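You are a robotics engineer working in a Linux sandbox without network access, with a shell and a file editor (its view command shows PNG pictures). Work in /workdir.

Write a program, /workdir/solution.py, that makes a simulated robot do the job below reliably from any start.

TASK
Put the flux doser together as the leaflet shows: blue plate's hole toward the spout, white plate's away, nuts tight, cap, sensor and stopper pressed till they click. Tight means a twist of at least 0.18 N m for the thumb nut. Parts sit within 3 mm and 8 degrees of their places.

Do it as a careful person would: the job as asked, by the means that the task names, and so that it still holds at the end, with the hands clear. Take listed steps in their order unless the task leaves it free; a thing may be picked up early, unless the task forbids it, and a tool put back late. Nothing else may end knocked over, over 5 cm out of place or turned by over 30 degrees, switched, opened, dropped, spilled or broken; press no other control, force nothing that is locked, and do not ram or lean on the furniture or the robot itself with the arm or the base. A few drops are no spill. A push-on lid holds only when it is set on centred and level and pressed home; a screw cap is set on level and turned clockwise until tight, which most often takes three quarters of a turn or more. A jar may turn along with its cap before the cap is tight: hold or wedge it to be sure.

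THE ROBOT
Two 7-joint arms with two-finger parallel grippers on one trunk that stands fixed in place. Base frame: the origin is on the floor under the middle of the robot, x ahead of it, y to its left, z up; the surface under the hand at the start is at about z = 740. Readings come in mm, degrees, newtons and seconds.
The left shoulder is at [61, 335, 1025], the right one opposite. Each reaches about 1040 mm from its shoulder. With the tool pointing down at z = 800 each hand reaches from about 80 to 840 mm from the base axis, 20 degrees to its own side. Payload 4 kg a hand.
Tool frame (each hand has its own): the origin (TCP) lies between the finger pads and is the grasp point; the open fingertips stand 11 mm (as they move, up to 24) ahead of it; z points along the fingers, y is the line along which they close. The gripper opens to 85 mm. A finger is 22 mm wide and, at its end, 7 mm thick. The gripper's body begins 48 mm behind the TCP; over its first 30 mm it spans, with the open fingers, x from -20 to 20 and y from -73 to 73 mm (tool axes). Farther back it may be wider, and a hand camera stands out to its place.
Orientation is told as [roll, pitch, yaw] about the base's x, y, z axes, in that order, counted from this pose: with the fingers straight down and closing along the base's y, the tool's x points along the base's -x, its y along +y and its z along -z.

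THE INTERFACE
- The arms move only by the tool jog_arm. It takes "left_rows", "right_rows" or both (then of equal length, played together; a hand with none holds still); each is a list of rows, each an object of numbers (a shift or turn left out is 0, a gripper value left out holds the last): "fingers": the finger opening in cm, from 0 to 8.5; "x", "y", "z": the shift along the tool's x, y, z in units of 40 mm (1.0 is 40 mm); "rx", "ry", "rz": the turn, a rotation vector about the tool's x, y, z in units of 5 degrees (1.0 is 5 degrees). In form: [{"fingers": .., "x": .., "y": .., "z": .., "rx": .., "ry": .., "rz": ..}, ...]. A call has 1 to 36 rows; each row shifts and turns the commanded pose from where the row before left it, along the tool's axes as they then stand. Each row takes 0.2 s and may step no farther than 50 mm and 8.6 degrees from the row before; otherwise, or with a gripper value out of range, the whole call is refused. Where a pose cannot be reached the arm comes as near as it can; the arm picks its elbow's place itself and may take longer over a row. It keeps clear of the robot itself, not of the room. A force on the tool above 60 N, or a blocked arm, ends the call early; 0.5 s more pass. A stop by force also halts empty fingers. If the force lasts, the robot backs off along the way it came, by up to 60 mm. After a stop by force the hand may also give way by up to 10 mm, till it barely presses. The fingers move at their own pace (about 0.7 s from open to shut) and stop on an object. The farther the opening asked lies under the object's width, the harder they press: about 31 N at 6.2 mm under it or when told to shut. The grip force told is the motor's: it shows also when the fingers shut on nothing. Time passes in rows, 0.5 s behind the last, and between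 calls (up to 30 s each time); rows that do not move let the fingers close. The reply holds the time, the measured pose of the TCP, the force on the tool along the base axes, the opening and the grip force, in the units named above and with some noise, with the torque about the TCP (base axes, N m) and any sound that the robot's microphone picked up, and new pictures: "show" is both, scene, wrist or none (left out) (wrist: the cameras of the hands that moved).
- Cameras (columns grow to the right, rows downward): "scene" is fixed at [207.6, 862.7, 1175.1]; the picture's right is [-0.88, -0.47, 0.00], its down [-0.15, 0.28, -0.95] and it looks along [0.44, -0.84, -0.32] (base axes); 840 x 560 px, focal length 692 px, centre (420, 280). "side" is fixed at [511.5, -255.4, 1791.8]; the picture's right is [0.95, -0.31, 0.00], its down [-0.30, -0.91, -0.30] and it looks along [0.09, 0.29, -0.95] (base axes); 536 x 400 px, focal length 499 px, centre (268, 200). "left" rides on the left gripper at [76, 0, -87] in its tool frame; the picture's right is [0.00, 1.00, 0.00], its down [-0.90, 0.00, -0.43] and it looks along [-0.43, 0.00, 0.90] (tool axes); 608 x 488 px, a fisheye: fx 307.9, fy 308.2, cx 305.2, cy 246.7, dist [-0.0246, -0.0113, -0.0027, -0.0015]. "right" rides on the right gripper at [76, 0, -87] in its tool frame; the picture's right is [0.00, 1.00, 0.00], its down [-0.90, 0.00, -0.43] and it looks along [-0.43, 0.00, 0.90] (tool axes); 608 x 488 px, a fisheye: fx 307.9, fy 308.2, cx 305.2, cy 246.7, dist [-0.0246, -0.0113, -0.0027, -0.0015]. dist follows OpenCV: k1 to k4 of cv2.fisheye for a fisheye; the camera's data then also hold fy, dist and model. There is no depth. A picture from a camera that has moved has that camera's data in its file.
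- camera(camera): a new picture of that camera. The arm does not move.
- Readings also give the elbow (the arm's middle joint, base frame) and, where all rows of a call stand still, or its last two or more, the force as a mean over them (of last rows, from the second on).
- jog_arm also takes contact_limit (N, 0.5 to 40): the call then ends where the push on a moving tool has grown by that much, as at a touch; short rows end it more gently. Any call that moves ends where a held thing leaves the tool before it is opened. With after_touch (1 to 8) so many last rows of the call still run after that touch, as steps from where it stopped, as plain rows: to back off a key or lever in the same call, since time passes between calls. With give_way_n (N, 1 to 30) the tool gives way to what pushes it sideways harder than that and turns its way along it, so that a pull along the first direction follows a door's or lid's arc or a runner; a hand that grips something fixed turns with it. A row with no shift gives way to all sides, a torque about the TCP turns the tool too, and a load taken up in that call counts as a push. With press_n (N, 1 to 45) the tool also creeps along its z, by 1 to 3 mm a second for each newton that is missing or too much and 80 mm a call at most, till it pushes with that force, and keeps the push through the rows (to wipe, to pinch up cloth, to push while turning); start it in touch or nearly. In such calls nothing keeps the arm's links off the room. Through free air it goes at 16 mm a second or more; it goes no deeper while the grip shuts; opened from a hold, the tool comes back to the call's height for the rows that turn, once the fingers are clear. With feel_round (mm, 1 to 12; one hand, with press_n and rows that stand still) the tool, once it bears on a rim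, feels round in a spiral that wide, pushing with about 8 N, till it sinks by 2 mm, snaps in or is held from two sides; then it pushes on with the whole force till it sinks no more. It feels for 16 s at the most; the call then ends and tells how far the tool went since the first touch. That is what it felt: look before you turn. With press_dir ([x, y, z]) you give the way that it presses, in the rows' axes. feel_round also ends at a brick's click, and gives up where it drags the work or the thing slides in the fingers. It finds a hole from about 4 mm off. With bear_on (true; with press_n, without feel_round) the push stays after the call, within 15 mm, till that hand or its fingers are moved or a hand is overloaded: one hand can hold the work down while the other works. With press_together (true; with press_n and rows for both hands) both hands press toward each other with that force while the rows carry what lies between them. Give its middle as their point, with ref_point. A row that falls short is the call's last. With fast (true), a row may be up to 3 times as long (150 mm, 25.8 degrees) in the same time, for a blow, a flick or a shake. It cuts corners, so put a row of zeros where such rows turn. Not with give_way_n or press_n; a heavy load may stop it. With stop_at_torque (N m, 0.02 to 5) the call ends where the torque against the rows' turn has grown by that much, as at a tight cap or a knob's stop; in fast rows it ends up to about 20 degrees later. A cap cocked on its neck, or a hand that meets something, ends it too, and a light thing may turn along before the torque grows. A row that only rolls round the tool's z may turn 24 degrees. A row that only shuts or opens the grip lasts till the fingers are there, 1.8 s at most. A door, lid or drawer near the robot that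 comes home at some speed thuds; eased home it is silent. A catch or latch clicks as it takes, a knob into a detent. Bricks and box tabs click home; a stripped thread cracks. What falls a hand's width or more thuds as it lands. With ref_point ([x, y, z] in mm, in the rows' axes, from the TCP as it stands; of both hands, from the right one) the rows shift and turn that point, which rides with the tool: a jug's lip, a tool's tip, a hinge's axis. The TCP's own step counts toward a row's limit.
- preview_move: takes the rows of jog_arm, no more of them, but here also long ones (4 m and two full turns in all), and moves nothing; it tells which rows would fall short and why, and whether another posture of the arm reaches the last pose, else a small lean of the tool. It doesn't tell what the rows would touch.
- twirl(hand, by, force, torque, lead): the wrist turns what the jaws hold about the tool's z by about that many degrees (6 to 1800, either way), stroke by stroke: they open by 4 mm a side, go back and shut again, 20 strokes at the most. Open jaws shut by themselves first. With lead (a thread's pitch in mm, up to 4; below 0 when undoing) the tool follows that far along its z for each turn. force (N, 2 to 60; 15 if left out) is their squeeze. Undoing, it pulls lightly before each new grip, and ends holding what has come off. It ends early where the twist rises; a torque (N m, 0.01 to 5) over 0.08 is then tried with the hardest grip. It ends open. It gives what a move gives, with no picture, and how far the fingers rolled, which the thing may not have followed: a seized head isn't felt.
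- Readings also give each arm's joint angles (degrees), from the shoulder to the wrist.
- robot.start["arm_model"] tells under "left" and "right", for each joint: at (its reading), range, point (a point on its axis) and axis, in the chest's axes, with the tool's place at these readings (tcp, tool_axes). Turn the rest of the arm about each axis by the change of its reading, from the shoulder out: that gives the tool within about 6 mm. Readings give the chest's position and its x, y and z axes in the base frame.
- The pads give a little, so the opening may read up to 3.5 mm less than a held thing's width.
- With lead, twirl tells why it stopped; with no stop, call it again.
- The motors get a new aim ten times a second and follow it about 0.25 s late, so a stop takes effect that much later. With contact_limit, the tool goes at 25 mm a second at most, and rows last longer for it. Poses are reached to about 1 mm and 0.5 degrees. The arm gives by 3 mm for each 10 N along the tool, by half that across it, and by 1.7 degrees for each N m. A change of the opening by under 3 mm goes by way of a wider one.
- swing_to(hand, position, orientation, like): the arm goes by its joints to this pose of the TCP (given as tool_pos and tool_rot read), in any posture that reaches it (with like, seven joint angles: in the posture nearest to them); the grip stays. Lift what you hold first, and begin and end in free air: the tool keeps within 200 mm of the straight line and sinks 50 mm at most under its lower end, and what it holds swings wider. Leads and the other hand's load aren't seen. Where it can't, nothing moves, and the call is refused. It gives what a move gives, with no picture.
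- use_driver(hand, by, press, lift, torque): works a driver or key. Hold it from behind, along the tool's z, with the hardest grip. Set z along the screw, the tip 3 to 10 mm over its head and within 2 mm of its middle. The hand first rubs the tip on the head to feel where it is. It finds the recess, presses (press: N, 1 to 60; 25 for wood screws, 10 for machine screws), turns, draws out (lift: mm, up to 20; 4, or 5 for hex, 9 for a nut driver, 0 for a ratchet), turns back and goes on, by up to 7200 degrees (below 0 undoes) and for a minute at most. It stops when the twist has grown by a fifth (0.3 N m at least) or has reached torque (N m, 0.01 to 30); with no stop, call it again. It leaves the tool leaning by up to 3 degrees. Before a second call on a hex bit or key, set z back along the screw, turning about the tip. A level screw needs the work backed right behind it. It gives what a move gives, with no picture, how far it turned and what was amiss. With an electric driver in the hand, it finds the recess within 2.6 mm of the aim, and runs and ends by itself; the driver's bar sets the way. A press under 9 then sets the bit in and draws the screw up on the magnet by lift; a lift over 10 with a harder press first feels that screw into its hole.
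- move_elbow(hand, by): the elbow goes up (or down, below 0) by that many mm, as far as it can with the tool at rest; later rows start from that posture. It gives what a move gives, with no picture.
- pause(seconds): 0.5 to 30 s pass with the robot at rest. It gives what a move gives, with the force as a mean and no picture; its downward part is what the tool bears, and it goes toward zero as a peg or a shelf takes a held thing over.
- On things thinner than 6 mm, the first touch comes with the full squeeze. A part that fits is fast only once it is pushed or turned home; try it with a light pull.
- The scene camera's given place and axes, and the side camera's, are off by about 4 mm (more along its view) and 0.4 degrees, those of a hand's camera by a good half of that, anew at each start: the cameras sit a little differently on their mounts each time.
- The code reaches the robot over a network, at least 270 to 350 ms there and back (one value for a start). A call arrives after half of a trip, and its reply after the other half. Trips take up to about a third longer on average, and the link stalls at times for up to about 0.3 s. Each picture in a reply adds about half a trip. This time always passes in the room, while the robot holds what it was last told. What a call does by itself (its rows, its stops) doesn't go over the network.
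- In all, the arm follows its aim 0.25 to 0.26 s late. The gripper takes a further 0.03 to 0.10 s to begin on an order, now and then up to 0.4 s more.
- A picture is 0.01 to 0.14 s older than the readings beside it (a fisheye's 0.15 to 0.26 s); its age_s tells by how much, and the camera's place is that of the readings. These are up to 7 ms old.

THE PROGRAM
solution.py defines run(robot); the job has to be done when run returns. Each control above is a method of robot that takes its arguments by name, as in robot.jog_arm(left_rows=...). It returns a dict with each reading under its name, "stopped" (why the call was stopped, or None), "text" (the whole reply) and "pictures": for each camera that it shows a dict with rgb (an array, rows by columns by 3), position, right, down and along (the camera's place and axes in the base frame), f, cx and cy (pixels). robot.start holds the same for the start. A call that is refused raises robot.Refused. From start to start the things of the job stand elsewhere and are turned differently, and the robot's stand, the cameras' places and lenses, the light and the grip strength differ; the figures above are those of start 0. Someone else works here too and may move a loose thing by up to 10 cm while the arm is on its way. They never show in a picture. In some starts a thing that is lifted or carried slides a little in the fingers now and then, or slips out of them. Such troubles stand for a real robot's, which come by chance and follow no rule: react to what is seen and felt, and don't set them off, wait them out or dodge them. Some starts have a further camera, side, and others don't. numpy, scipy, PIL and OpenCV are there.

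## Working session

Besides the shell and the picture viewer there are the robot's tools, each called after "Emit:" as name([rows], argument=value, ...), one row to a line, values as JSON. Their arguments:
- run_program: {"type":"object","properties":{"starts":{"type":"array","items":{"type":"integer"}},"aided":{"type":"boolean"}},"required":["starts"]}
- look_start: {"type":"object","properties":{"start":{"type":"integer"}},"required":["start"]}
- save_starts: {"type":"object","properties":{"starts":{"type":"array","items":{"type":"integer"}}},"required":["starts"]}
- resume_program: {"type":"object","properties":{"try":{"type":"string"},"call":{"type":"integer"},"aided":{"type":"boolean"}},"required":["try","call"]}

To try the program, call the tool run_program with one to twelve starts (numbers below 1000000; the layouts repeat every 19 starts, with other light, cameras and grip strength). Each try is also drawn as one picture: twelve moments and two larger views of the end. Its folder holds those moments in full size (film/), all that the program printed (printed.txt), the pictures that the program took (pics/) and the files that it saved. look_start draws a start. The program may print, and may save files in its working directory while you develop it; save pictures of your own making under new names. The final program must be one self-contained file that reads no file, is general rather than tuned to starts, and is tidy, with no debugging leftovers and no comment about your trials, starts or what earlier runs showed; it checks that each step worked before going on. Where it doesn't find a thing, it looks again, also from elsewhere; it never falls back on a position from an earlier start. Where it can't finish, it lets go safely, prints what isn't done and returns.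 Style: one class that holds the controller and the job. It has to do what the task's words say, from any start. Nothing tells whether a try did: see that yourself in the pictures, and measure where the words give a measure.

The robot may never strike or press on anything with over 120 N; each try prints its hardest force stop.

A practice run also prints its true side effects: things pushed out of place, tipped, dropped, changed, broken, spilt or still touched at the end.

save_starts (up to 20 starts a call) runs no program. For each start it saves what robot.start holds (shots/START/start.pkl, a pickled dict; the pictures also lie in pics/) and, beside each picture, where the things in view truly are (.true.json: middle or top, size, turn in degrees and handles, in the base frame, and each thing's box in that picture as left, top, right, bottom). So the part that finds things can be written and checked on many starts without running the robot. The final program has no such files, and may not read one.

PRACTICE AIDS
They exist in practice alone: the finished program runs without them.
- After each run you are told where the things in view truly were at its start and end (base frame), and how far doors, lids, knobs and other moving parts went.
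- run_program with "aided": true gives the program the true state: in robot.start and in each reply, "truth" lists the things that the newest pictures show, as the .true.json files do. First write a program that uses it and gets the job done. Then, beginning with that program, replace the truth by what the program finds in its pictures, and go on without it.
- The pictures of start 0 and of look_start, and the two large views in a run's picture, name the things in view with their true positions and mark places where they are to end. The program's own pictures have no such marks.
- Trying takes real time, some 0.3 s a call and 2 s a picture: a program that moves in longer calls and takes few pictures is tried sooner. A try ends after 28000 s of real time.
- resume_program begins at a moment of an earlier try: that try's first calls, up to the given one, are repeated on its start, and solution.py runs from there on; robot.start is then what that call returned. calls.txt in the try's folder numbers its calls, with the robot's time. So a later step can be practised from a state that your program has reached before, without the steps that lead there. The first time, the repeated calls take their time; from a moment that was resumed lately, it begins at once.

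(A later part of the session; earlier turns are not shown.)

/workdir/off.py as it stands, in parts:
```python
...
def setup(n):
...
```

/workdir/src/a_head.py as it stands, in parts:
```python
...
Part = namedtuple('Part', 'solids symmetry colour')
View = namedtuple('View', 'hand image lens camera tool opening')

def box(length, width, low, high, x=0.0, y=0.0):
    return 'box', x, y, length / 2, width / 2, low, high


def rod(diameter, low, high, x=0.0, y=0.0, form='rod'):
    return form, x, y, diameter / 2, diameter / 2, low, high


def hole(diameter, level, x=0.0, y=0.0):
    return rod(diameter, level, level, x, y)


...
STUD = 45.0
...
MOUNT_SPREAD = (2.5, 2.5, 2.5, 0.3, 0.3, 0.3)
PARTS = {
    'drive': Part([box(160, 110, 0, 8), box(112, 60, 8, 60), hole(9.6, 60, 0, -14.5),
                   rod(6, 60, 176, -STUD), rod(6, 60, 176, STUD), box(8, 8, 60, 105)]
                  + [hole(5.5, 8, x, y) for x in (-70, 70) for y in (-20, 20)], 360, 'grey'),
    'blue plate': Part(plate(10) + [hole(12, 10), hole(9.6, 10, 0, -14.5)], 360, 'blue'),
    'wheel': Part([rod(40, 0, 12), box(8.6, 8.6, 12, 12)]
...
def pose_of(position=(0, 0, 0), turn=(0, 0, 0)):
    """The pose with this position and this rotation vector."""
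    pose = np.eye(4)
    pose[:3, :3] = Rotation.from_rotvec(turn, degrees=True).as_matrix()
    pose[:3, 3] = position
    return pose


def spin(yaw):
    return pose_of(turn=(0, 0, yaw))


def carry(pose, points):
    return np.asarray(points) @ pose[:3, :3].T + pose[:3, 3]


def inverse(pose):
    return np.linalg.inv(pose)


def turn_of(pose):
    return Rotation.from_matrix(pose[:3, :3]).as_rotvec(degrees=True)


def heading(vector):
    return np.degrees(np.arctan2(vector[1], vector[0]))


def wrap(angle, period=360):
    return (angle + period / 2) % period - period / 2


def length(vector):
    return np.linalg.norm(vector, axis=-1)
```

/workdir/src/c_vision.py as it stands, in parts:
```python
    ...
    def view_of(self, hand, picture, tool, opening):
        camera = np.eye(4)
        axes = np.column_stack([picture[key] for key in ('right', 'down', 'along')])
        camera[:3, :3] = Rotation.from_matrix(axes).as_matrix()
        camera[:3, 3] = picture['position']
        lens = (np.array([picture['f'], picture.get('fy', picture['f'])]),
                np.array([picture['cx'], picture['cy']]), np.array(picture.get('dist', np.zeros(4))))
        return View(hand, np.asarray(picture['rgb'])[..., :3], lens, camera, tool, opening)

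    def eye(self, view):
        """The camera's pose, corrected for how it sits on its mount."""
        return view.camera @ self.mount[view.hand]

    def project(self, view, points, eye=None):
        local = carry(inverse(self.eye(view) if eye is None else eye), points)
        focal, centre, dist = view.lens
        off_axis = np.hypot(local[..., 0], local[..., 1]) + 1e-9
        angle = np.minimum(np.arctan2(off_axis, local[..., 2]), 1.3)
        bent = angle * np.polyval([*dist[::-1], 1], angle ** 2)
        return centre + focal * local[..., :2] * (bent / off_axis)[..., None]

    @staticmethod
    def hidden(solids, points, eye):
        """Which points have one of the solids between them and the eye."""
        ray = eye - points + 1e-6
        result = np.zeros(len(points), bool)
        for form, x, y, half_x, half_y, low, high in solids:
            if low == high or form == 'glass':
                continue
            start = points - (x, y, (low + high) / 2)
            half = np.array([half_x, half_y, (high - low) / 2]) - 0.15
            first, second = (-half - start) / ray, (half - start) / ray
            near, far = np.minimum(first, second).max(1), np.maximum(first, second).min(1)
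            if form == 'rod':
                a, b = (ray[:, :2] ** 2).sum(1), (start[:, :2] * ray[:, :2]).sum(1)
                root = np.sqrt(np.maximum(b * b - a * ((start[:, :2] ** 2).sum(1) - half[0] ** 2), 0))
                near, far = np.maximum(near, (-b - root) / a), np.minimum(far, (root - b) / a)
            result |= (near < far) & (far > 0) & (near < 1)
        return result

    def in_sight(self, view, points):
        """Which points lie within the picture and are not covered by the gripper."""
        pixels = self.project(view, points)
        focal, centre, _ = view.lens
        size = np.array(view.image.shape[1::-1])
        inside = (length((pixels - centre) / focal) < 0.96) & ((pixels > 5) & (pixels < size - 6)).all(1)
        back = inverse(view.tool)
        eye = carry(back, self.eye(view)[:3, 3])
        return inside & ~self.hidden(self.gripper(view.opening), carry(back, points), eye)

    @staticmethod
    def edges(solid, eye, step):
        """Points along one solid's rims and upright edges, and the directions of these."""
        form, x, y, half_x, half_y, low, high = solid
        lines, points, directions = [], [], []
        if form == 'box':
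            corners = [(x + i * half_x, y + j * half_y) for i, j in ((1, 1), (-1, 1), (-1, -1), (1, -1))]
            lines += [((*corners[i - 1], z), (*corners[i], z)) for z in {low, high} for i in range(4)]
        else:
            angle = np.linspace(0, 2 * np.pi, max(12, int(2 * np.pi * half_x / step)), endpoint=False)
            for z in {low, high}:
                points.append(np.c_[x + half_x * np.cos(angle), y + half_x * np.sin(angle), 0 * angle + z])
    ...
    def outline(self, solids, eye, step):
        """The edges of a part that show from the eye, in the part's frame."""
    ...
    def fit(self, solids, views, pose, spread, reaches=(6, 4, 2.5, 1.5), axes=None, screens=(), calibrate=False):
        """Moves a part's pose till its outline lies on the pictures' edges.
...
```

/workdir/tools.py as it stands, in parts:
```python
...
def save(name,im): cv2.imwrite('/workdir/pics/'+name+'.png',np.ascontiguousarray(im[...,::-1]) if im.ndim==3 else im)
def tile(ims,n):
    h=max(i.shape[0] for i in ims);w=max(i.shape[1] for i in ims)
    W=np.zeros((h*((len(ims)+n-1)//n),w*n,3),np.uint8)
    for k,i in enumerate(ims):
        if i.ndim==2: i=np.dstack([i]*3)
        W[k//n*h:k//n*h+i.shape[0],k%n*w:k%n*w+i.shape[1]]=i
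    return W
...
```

```bash
cd /workdir; cat > src/d_find.py <<'E'

    # ---- Finding: maps of the table from above, searched for each part's colour and outline ----

    def plan_view(self, view, level, xs, ys):
        """A picture redrawn as if it showed a level plane from above, and how much each cell counts."""
        points = np.stack(np.broadcast_arrays(xs[:, None], ys[None], self.table + level), -1)
        image = cv2.remap(view.image, self.project(view, points).astype(np.float32), None, cv2.INTER_LINEAR)
        coarse = points[::3, ::3]
        seen = self.in_sight(view, coarse.reshape(-1, 3)).reshape(coarse.shape[:2]).astype(np.uint8)
        seen = cv2.erode(np.kron(seen, np.ones((3, 3), np.uint8))[:len(xs), :len(ys)], np.ones((7, 7)))
        ray = self.eye(view)[:3, 3] - points
        weight = seen * (ray[..., 2] / length(ray)) ** 6 * (300 / length(ray)) ** 2
        return image.astype(np.float32), weight.astype(np.float32)

    def table_colour(self, view):
        """The colour of the bare table in a picture."""
        x, y, z = self.eye(view)[:3, 3]
        span = np.linspace(-1, 1, 60) * (z - self.table)
        points = np.stack(np.broadcast_arrays(x + span[:, None], y + span[None], self.table), -1).reshape(-1, 3)
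        points = points[self.in_sight(view, points)]
        pixels = self.project(view, points).astype(int)
        colours = view.image[pixels[:, 1], pixels[:, 0]].astype(float) + 1
        logs = np.log(colours[::4])
        crowd = (length(logs[:, None] - logs[None]) < 0.15).sum(1) * (colours[::4].mean(1) < 190)
        return np.median(colours[length(np.log(colours) - logs[crowd.argmax()]) < 0.3], 0)

    def chart(self, views, level, xs, ys):
        """Colours relative to the table's, and edge directions (at double angle), merged over the views."""
        total = np.zeros((len(xs), len(ys), 6), np.float32)
        for view in views:
            x, y, z = self.eye(view)[:3, 3]
            rows, columns = (np.flatnonzero(np.abs(axis - middle) < 1.3 * (z - self.table) + 40)
                             for axis, middle in ((xs, x), (ys, y)))
            if min(len(rows), len(columns)) < 8:
                continue
            image, weight = self.plan_view(view, level, xs[rows], ys[columns])
            image /= view.grey.astype(np.float32)
            dx, dy = (cv2.Sobel(np.sqrt(image), -1, *order, scale=1 / 8) for order in ((0, 1), (1, 0)))
            tensor = np.stack([(dx * dx - dy * dy).sum(2), (2 * dx * dy).sum(2)], -1)
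            tensor /= ((dx * dx + dy * dy).sum(2) + 0.012 ** 2)[..., None]
            total[rows[0]:rows[-1] + 1, columns[0]:columns[-1] + 1] += (
                np.dstack([image, tensor, np.ones_like(weight)]) * weight[..., None])
        seen = total[..., 5] > 1e-3
        merged = total[..., :5] / np.maximum(total[..., 5:], 1e-3)
        return np.where(seen[..., None], merged[..., :3], 1), merged[..., 3:], seen
E
python3 - <<'E'
h=open('src/a_head.py').read()
h=h.replace("'hand image lens camera tool opening'","'hand image lens camera tool opening grey'")
h=h.replace("""[box(160, 110, 0, 8), box(112, 60, 8, 60), hole(9.6, 60, 0, -14.5),
                   rod(6, 60, 176, -STUD), rod(6, 60, 176, STUD), box(8, 8, 60, 105)]
                  + [hole(5.5, 8, x, y) for x in (-70, 70)""","""[box(160, 110, 0, 8), box(111.7, 59.6, 8, 60), hole(9.6, 60, 0, -14.5),
                   rod(5.9, 60, 174, -STUD), rod(5.9, 60, 174, STUD), box(8, 8, 60, 103)]
                  + [hole(5.5, 8, x, y) for x in (-69.6, 69.6)""")
open('src/a_head.py','w').write(h)
s=open('src/c_vision.py').read()
s=s.replace("        return View(hand, np.asarray(picture['rgb'])[..., :3], lens, camera, tool, opening)\n","""        view = View(hand, np.ascontiguousarray(picture['rgb'][..., :3]), lens, camera, tool, opening, None)
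        return view._replace(grey=self.table_colour(view))
""")
open('src/c_vision.py','w').write(s)
E
cat >> off.py <<'E'
def calibrated(n):
    A,V,P=setup(n)
    for h in ('left','right'):
        vs=[v for t,v in V if v.hand==h and (t=='drive' or length(v.camera[:2,3]-P['drive'][0][:2,3])<260)]
        if vs: A.fit(PARTS['drive'].solids,vs,P['drive'][0],(5,5,.5,0,0,3),(8,6,4,2.5,1.5),calibrate=True)
    return A,V,P
E
cat > t1.py <<'E'
from off import *
import collections
xs=np.arange(260,1020,2.);ys=np.arange(-600,640,2.)
ims=[];C=collections.defaultdict(list)
pts={'blue plate':[(30,15,10),(-30,-15,10)],'wheel':[(10,10,12),(-10,-10,12)],'housing':[(33,15,12),(-33,-15,12)],'white plate':[(35,15,10),(-35,-15,10)],'cap':[(0,0,14)],'holder':[(30,15,14),(-30,-15,14)],'nut':[(8,0,16),(-8,0,16)],'stopper':[(0,0,30)],'sensor':[(0,0,35)],'drive':[(30,15,60),(74,45,8)],'stirrer':[(7,0,16)]}
for n in range(19,38):
    A,V,P=calibrated(n)
    for k,ps in pts.items():
        for p in P.get(k,[]):
            for t,v in V:
                w=carry(p,ps); d=length(v.camera[:2,3]-p[:2,3])
                if d<200 and (k!='sensor' or d>120) and A.in_sight(v,w).all():
                    for px in A.project(v,w).round().astype(int): C[k].append(v.image[px[1],px[0]]/v.grey)
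    if n in (23,33):
        t0=time.time(); col,fld,seen=A.chart([v for t,v in V],12,xs,ys); print(time.time()-t0)
        col2,fld2,seen=A.chart([v for t,v in V],55,xs,ys)
        ims+=[np.clip(col*120,0,255).astype(np.uint8)[::-1,::-1],(length(fld)*255).astype(np.uint8)[::-1,::-1],(length(fld2)*255).astype(np.uint8)[::-1,::-1]]
for k,c in C.items():
    hsv=cv2.cvtColor(np.array(c,np.float32)[None],cv2.COLOR_RGB2HSV)[0]
    if k=='cap': hsv[:,0]=wrap(hsv[:,0])
    print(k,len(c),*[np.percentile(hsv[:,i],[2,10,50,90,98]) for i in range(3)])
save('a',tile(ims,3))
E
python3 t1.py
```

```text
1.6138277053833008
1.441248893737793
blue plate 166 [218.92 219.86 221.23 222.84 223.78] [0.49 0.53 0.64 0.71 0.73] [1.11 1.19 1.32 1.5  1.59]
wheel 116 [29.6  31.03 32.69 33.71 34.33] [0.36 0.39 0.48 0.56 0.6 ] [0.87 1.   1.14 1.29 1.33]
housing 128 [230.18 242.82 271.34 317.7  347.89] [0.02 0.02 0.04 0.07 0.08] [0.32 0.34 0.41 0.58 0.64]
white plate 64 [ 15.89  22.72  33.75 208.73 225.94] [0.02 0.03 0.06 0.08 0.09] [1.39 1.43 1.78 1.93 2.04]
cap 54 [0.89 1.27 2.03 2.43 2.64] [0.63 0.65 0.77 0.82 0.83] [1.25 1.3  1.45 1.57 1.61]
holder 100 [144.66 145.77 148.27 149.86 150.29] [0.47 0.57 0.73 0.8  0.82] [1.   1.08 1.23 1.42 1.86]
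nut 292 [  0.     6.85  28.24 350.81 356.51] [0.01 0.02 0.05 0.07 0.09] [0.26 0.29 0.39 0.64 0.72]
stopper 101 [47.89 48.38 49.23 52.74 57.25] [0.68 0.72 0.82 0.86 0.87] [1.41 1.51 1.71 1.84 1.97]
sensor 83 [13.57 16.29 19.85 22.28 23.81] [0.34 0.67 0.77 0.87 0.91] [0.21 0.31 1.   1.4  1.63]
drive 372 [  4.67  16.65 221.06 289.58 349.48] [0.01 0.02 0.03 0.06 0.08] [0.56 0.63 0.9  1.81 2.06]
stirrer 68 [  0.     7.12  26.45 332.7  355.84] [0.01 0.01 0.03 0.04 0.07] [1.11 1.18 1.39 1.94 2.07]
```

View /workdir/pics/a.png

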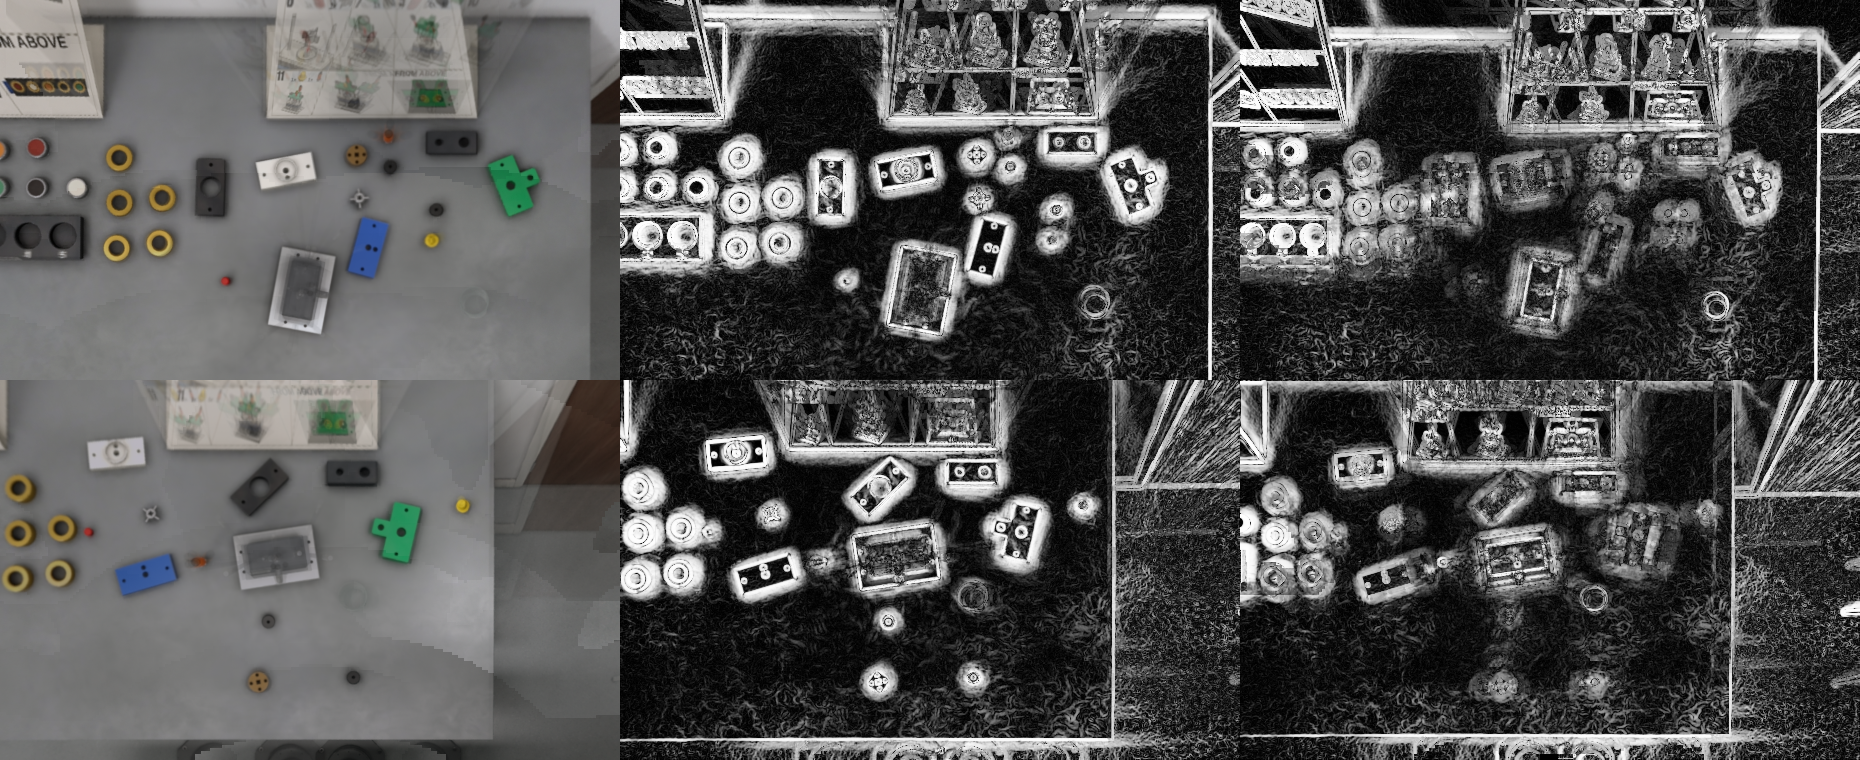

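```bash
cd /workdir; python3 - <<'E'
from off import *
for n in (20,27,33):
    A,V,P=setup(n)
    for h in ('left','right'): print(n,h,[int(v.grey[1]) for t,v in V if v.hand==h])
s=open('src/d_find.py').read()
s=s.replace("""            tensor /= ((dx * dx + dy * dy).sum(2) + 0.012 ** 2)[..., None]
""","""            energy = (dx * dx + dy * dy).sum(2)
            tensor /= (0.5 * energy + cv2.GaussianBlur(energy, (0, 0), 2.5) + 0.012 ** 2)[..., None]
""")
s+='''
    @staticmethod
    def has_colour(colours, name):
        """Which of these colours (relative to the table's) go by that name."""
        colours = np.asarray(colours, np.float32)
        hsv = cv2.cvtColor(colours.reshape(1, -1, 3), cv2.COLOR_RGB2HSV).reshape(colours.shape)
        hue, tolerance, saturation, value = COLOURS[name]
        return ((np.abs(wrap(hsv[..., 0] - hue)) <= tolerance)
                & (hsv[..., 1] >= saturation[0]) & (hsv[..., 1] <= saturation[1])
                & (hsv[..., 2] >= value[0]) & (hsv[..., 2] <= value[1]))

    def candidates(self, kind, charts, xs, ys, count):
        """The likeliest upright poses of a part on the charts."""
        part = PARTS[kind]
        points, directions = self.outline(part.solids, np.array([0, 0, 5000.0]), CELL)
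        low = points[:, 2] < max(LEVELS) + 10
        points, directions = points[low], directions[low]
        levels = np.array(LEVELS)[np.abs(points[:, 2:] - LEVELS).argmin(1)]
        radius = length(points[:, :2]).max()
        half = int(radius / CELL) + 2
        fields = {level: cv2.GaussianBlur(charts[level][1], (0, 0), 0.7) for level in set(levels)}
        yaws = np.arange(0, min(part.symmetry, 360 if kind == 'holder' else 180) or 1, 240 / radius)
        scores = np.zeros((len(yaws), len(xs), len(ys)), np.float32)
        for score, yaw in zip(scores, yaws):
            cells = np.rint(carry(spin(yaw), points)[:, :2] / CELL).astype(int) + half
            angle = 2 * np.radians(heading(directions.T) + yaw + 90)
            for level, field in fields.items():
                for channel, share in enumerate((np.cos(angle), np.sin(angle))):
                    kernel = np.zeros((2 * half + 1, 2 * half + 1), np.float32)
                    np.add.at(kernel, tuple(cells.T), share * (levels == level) / len(points))
                    score += cv2.filter2D(field[..., channel], -1, kernel, borderType=cv2.BORDER_CONSTANT)
        colours = charts[30 if kind == 'sensor' else int(np.median(levels))][0]
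        coloured = cv2.GaussianBlur(self.has_colour(colours, part.colour).astype(np.float32), (0, 0), half / 2.5)
        merit = scores.max(0) * np.minimum(coloured / (0.8 if part.colour == 'grey' else 0.2), 1) ** 2
        peaks = np.argwhere((merit == cv2.dilate(merit, np.ones((9, 9)))) & (merit > 0.08))
        peaks = sorted(peaks, key=lambda peak: -merit[tuple(peak)])[:count]
        return [pose_of((xs[i], ys[j], self.table), (0, 0, yaws[scores[:, i, j].argmax()])) for i, j in peaks]

    def best_views(self, views, pose, count=3):
        """The views that show a place from nearest."""
        middle = carry(pose, [(0, 0, 15)])
        showing = [view for view in views if self.in_sight(view, middle)[0]]
        return sorted(showing, key=lambda view: length((self.eye(view)[:3, 3] - middle[0]) * (2, 2, 1)))[:count]

    def colour_share(self, kind, views, pose):
        """The share of a part's surface that shows its colour, if it has that pose."""
        part = PARTS[kind]
        points = self.surface(part.solids, 3)
        for form, x, y, half_x, _, low, high in part.solids:
            if low == high:
                points = points[(length(points[:, :2] - (x, y)) > half_x + 1) | (kind == 'white plate' and half_x > 9)]
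        found = [np.zeros(0)]
        for view in views:
            showing = carry(pose, points[~self.hidden(part.solids, points, carry(inverse(pose), self.eye(view)[:3, 3]))])
            pixels = np.rint(self.project(view, showing[self.in_sight(view, showing)])).astype(int)
            if len(pixels):
                found.append(self.has_colour(view.image[pixels[:, 1], pixels[:, 0]] / view.grey, part.colour))
        return np.concatenate(found).sum() / max(1, sum(map(len, found)))

    @staticmethod
    def surface(solids, step):
        """Points all over the solids' faces."""
        found = []
        for form, x, y, half_x, half_y, low, high in solids:
            if high > low:
                axes = [np.linspace(-1, 1, int(2 * half / step) + 2) for half in (half_x, half_y, (high - low) / 2)]
                grid = np.stack(np.meshgrid(*axes), -1).reshape(-1, 3)
                grid = grid[np.abs(grid[:, :2] if form == 'glass' else grid).max(1) == 1]
                if form != 'box':
                    grid[:, :2] *= (np.abs(grid[:, :2]).max(1) / (length(grid[:, :2]) + 1e-9))[:, None]
                found.append(grid * (half_x, half_y, (high - low) / 2) + (x, y, (low + high) / 2))
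        return np.vstack(found)

    def examine(self, kind, views, pose):
        """Fits a part that stands on the table near this pose; returns the pose and how well it agrees."""
        part = PARTS[kind]
        views = self.best_views(views, pose)
        spread = (4, 4, 0, 0, 0, 6 if part.symmetry else 0)
        pose, share = self.fit(part.solids, views, pose, spread)
        if part.symmetry == 360:
            other = self.fit(part.solids, views, pose @ spin(180), spread, (2.5, 1.5))
            pose, share = max((pose, share), other, key=lambda result: result[1])
        return pose, share * min(1, self.colour_share(kind, views, pose) / 0.4)
'''
open('src/d_find.py','w').write(s)
h=open('src/a_head.py').read()
h=h.replace("PARTS = {","""CELL = 2.0
LEVELS = (10, 15, 30, 57)
# Hue and its tolerance, then the ranges of saturation and of brightness relative to the table's.
COLOURS = {
    'grey': (0, 180, (0, 0.16), (0.5, 9)),
    'black': (0, 180, (0, 0.3), (0, 0.7)),
    'white': (0, 180, (0, 0.2), (1.2, 9)),
    'blue': (221, 20, (0.3, 1), (0.4, 9)),
    'green': (148, 20, (0.3, 1), (0.4, 9)),
    'brown': (32, 8, (0.25, 0.75), (0.45, 1.7)),
    'red': (2, 9, (0.45, 1), (0.5, 9)),
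    'orange': (20, 9, (0.55, 1), (0.5, 9)),
    'yellow': (50, 10, (0.55, 1), (0.8, 9)),
}
PARTS = {""",1)
open('src/a_head.py','w').write(h)
E
cat > t2.py <<'E'
from off import *
import sys
xs=np.arange(260,1020,2.);ys=np.arange(-600,640,2.)
for n in map(int,sys.argv[1:]):
    A,V,P=calibrated(n); t0=time.time()
    vs=[v for t,v in V]
    for h in ('left','right'):
        g=np.median([v.grey for v in vs if v.hand==h],0); vs=[v._replace(grey=g) if v.hand==h else v for v in vs]
    charts={l:A.chart(vs,l,xs,ys) for l in LEVELS}
    out=[]
    for k in PARTS:
        res=[A.examine(k,vs,p)+(i,) for i,p in enumerate(A.candidates(k,charts,xs,ys,6))]
        good=[r for r in res if any(length(r[0][:2,3]-t[:2,3])<4 and (not PARTS[k].symmetry or abs(wrap(turn_of(inverse(t)@r[0])[2],PARTS[k].symmetry))<5) for t in P[k])]
        bad=[r[1] for r in res if not any(length(r[0][:2,3]-t[:2,3])<4 for t in P[k])]
        out.append('%s %s/%d'%(k[:4],','.join('%d%s'%(r[1]*100,'#%d'%r[2] if r[2]>=len(P[k]) else '') for r in good) or 'MISS',100*max(bad+[0])))
    print(n,' '.join(out),int(time.time()-t0),flush=True)
E
export OMP_NUM_THREADS=1 OPENBLAS_NUM_THREADS=1; (python3 t2.py $(seq 19 28) > o1.txt &  python3 t2.py $(seq 29 37) > o2.txt; wait); cat o1.txt o2.txt
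```

```text
20 left [128, 119, 114, 118, 121, 126, 112, 112, 113, 105]
20 right [131, 131, 146, 120, 127, 129, 124, 148, 132, 137]
27 left [142, 145, 124, 133, 127, 145, 139, 138, 132, 135]
27 right [122, 129, 130, 118, 128, 127, 128, 126, 121, 129]
33 left [179, 169, 167, 168, 172, 171, 183, 170, 187, 170]
33 right [182, 157, 166, 165, 112, 175]Traceback (most recent call last):
  File "/workdir/t2.py", line 12, in <module>
    res=[A.examine(k,vs,p)+(i,) for i,p in enumerate(A.candidates(k,charts,xs,ys,6))]
                                                     ~~~~~~~~~~~~^^^^^^^^^^^^^^^^^^
  File "<string>", line 375, in candidates
KeyError: 12
Traceback (most recent call last):
  File "/workdir/t2.py", line 12, in <module>
    res=[A.examine(k,vs,p)+(i,) for i,p in enumerate(A.candidates(k,charts,xs,ys,6))]
                                                     ~~~~~~~~~~~~^^^^^^^^^^^^^^^^^^
  File "<string>", line 375, in candidates
KeyError: 12
```

```bash
cd /workdir && ls -la . src && cat src/a_head.py src/b_class.py
```

```text
.:
total 92
drwxr-xr-x  7 agent agent  4096 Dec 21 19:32 .
drwxr-xr-x 22 root  root   4096 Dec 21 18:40 ..
-rw-r--r--  1 agent agent 25266 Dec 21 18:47 all.txt
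-rw-r--r--  1 agent agent  1829 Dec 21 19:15 base.py
-rw-r--r--  1 agent agent  1709 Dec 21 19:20 explore.py
-rw-r--r--  1 agent agent     0 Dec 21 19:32 o1.txt
-rw-r--r--  1 agent agent     0 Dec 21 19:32 o2.txt
-rw-r--r--  1 agent agent  2110 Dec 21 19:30 off.py
drwxr-xr-x  2 agent agent  4096 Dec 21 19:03 pics
drwxr-xr-x 24 agent agent  4096 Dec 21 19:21 runs
drwxr-xr-x 21 agent agent  4096 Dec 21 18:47 shots
-rw-r--r--  1 agent agent  3538 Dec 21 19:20 solution.py
drwxr-xr-x  2 agent agent  4096 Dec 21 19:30 src
drwxr-xr-x  3 agent agent  4096 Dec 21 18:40 start0
-rw-r--r--  1 agent agent  1408 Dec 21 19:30 t1.py
-rw-r--r--  1 agent agent   956 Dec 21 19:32 t2.py
-rw-r--r--  1 agent agent  1330 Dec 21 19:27 t_dims.py
-rw-r--r--  1 agent agent  1677 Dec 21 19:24 tools.py

src:
total 36
drwxr-xr-x 2 agent agent 4096 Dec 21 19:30 .
drwxr-xr-x 7 agent agent 4096 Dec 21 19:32 ..
-rw-r--r-- 1 agent agent 3819 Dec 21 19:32 a_head.py
-rw-r--r-- 1 agent agent 1060 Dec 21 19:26 b_class.py
-rw-r--r-- 1 agent agent 9804 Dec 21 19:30 c_vision.py
-rw-r--r-- 1 agent agent 8083 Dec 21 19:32 d_find.py
"""Assembles the flux doser from its loose parts, in the order of the leaflet."""
from collections import namedtuple

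import cv2
import numpy as np
from scipy.spatial.transform import Rotation

# Lengths are in mm, angles in degrees, poses are 4 x 4 matrices.
# A solid is (form, x, y, half size in x, half size in y, bottom, top) in its part's frame, whose
# origin lies in the middle of the part's underside. A flat solid is the mouth of a hole.
Part = namedtuple('Part', 'solids symmetry colour')
View = namedtuple('View', 'hand image lens camera tool opening grey')


def box(length, width, low, high, x=0.0, y=0.0):
    return 'box', x, y, length / 2, width / 2, low, high


def rod(diameter, low, high, x=0.0, y=0.0, form='rod'):
    return form, x, y, diameter / 2, diameter / 2, low, high


def hole(diameter, level, x=0.0, y=0.0):
    return rod(diameter, level, level, x, y)


def plate(thickness):
    return [box(112, 54, 0, thickness), hole(7.2, thickness, -STUD), hole(7.2, thickness, STUD)]


STUD = 45.0
FAINT = 5.0
MOUNT_SPREAD = (2.5, 2.5, 2.5, 0.3, 0.3, 0.3)
CELL = 2.0
LEVELS = (10, 15, 30, 57)
# Hue and its tolerance, then the ranges of saturation and of brightness relative to the table's.
COLOURS = {
    'grey': (0, 180, (0, 0.16), (0.5, 9)),
    'black': (0, 180, (0, 0.3), (0, 0.7)),
    'white': (0, 180, (0, 0.2), (1.2, 9)),
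    'blue': (221, 20, (0.3, 1), (0.4, 9)),
    'green': (148, 20, (0.3, 1), (0.4, 9)),
    'brown': (32, 8, (0.25, 0.75), (0.45, 1.7)),
    'red': (2, 9, (0.45, 1), (0.5, 9)),
    'orange': (20, 9, (0.55, 1), (0.5, 9)),
    'yellow': (50, 10, (0.55, 1), (0.8, 9)),
}
PARTS = {
    'drive': Part([box(160, 110, 0, 8), box(111.7, 59.6, 8, 60), hole(9.6, 60, 0, -14.5),
                   rod(5.9, 60, 174, -STUD), rod(5.9, 60, 174, STUD), box(8, 8, 60, 103)]
                  + [hole(5.5, 8, x, y) for x in (-69.6, 69.6) for y in (-20, 20)], 360, 'grey'),
    'blue plate': Part(plate(10) + [hole(12, 10), hole(9.6, 10, 0, -14.5)], 360, 'blue'),
    'wheel': Part([rod(40, 0, 12), box(8.6, 8.6, 12, 12)]
                  + [hole(6.6, 12, x, y) for x, y in ((14.5, 0), (0, 14.5), (-14.5, 0), (0, -14.5))],
                  90, 'brown'),
    'housing': Part(plate(12) + [hole(42, 12)], 180, 'black'),
    'white plate': Part(plate(10) + [hole(12, 10), hole(9.6, 10, 0, 14.5), hole(42, 16), hole(46, 16)],
                        360, 'white'),
    'stirrer': Part([rod(19, 0, 16), box(8.6, 8.6, 16, 16), box(38, 2.6, 0, 12), box(2.6, 38, 0, 12)],
                    90, 'grey'),
    'cap': Part([rod(16, 0, 14)], 0, 'red'),
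    'barrel': Part([rod(52, 0, 55, form='glass'), hole(47, 55)], 0, 'grey'),
    'holder': Part(plate(14) + [box(32, 40, 0, 14, 0, 38), hole(18.6, 14), hole(12.4, 14, 0, 42)],
                   360, 'green'),
    'nut': Part([rod(16, 0, 6), rod(26, 6, 16), hole(6, 16)], 0, 'black'),
    'stopper': Part([rod(18, 0, 10), rod(26, 10, 14), rod(16, 14, 30)], 0, 'yellow'),
    'sensor': Part([rod(12, 0, 12), rod(19, 12, 16), rod(16, 16, 48), rod(13, 48, 58)], 0, 'orange'),
}


def pose_of(position=(0, 0, 0), turn=(0, 0, 0)):
    """The pose with this position and this rotation vector."""
    pose = np.eye(4)
    pose[:3, :3] = Rotation.from_rotvec(turn, degrees=True).as_matrix()
    pose[:3, 3] = position
    return pose


def spin(yaw):
    return pose_of(turn=(0, 0, yaw))


def carry(pose, points):
    return np.asarray(points) @ pose[:3, :3].T + pose[:3, 3]


def inverse(pose):
    return np.linalg.inv(pose)


def turn_of(pose):
    return Rotation.from_matrix(pose[:3, :3]).as_rotvec(degrees=True)


def heading(vector):
    return np.degrees(np.arctan2(vector[1], vector[0]))


def wrap(angle, period=360):
    return (angle + period / 2) % period - period / 2


def length(vector):
    return np.linalg.norm(vector, axis=-1)


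class Assembler:
    """The robot's controller and the assembly job."""

    def __init__(self, robot):
        self.robot = robot
        self.mount = {hand: np.eye(4) for hand in ('left', 'right')}
        self.table = 740.0

    @staticmethod
    def fingertip(opening):
        """How far the fingertips stand ahead of the TCP."""
        return float(np.interp(opening, (0, 16, 26, 40, 54, 70, 85), (24.2, 24.2, 23.7, 22.3, 20, 16, 10.9)))

    def gripper(self, opening):
        """The gripper as solids in the tool's frame."""
        tip, inner = self.fingertip(opening), opening / 2
        solids = [box(42, 84, -100, -46), rod(78, -190, -96), box(26, 34, -117, -78, -40)]
        for side in (-1, 1):
            solids += [box(24, 9, tip - 20, tip + 1, 0, side * (inner + 4)),
                       box(24, 17, tip - 40, tip - 14, 0, side * (inner + 8)),
                       box(42, 36, tip - 62, tip - 38, 0, side * (inner + 14)),
                       box(42, inner + 22, -82, tip - 58, 0, side * (inner / 2 + 21))]
        return solids
```

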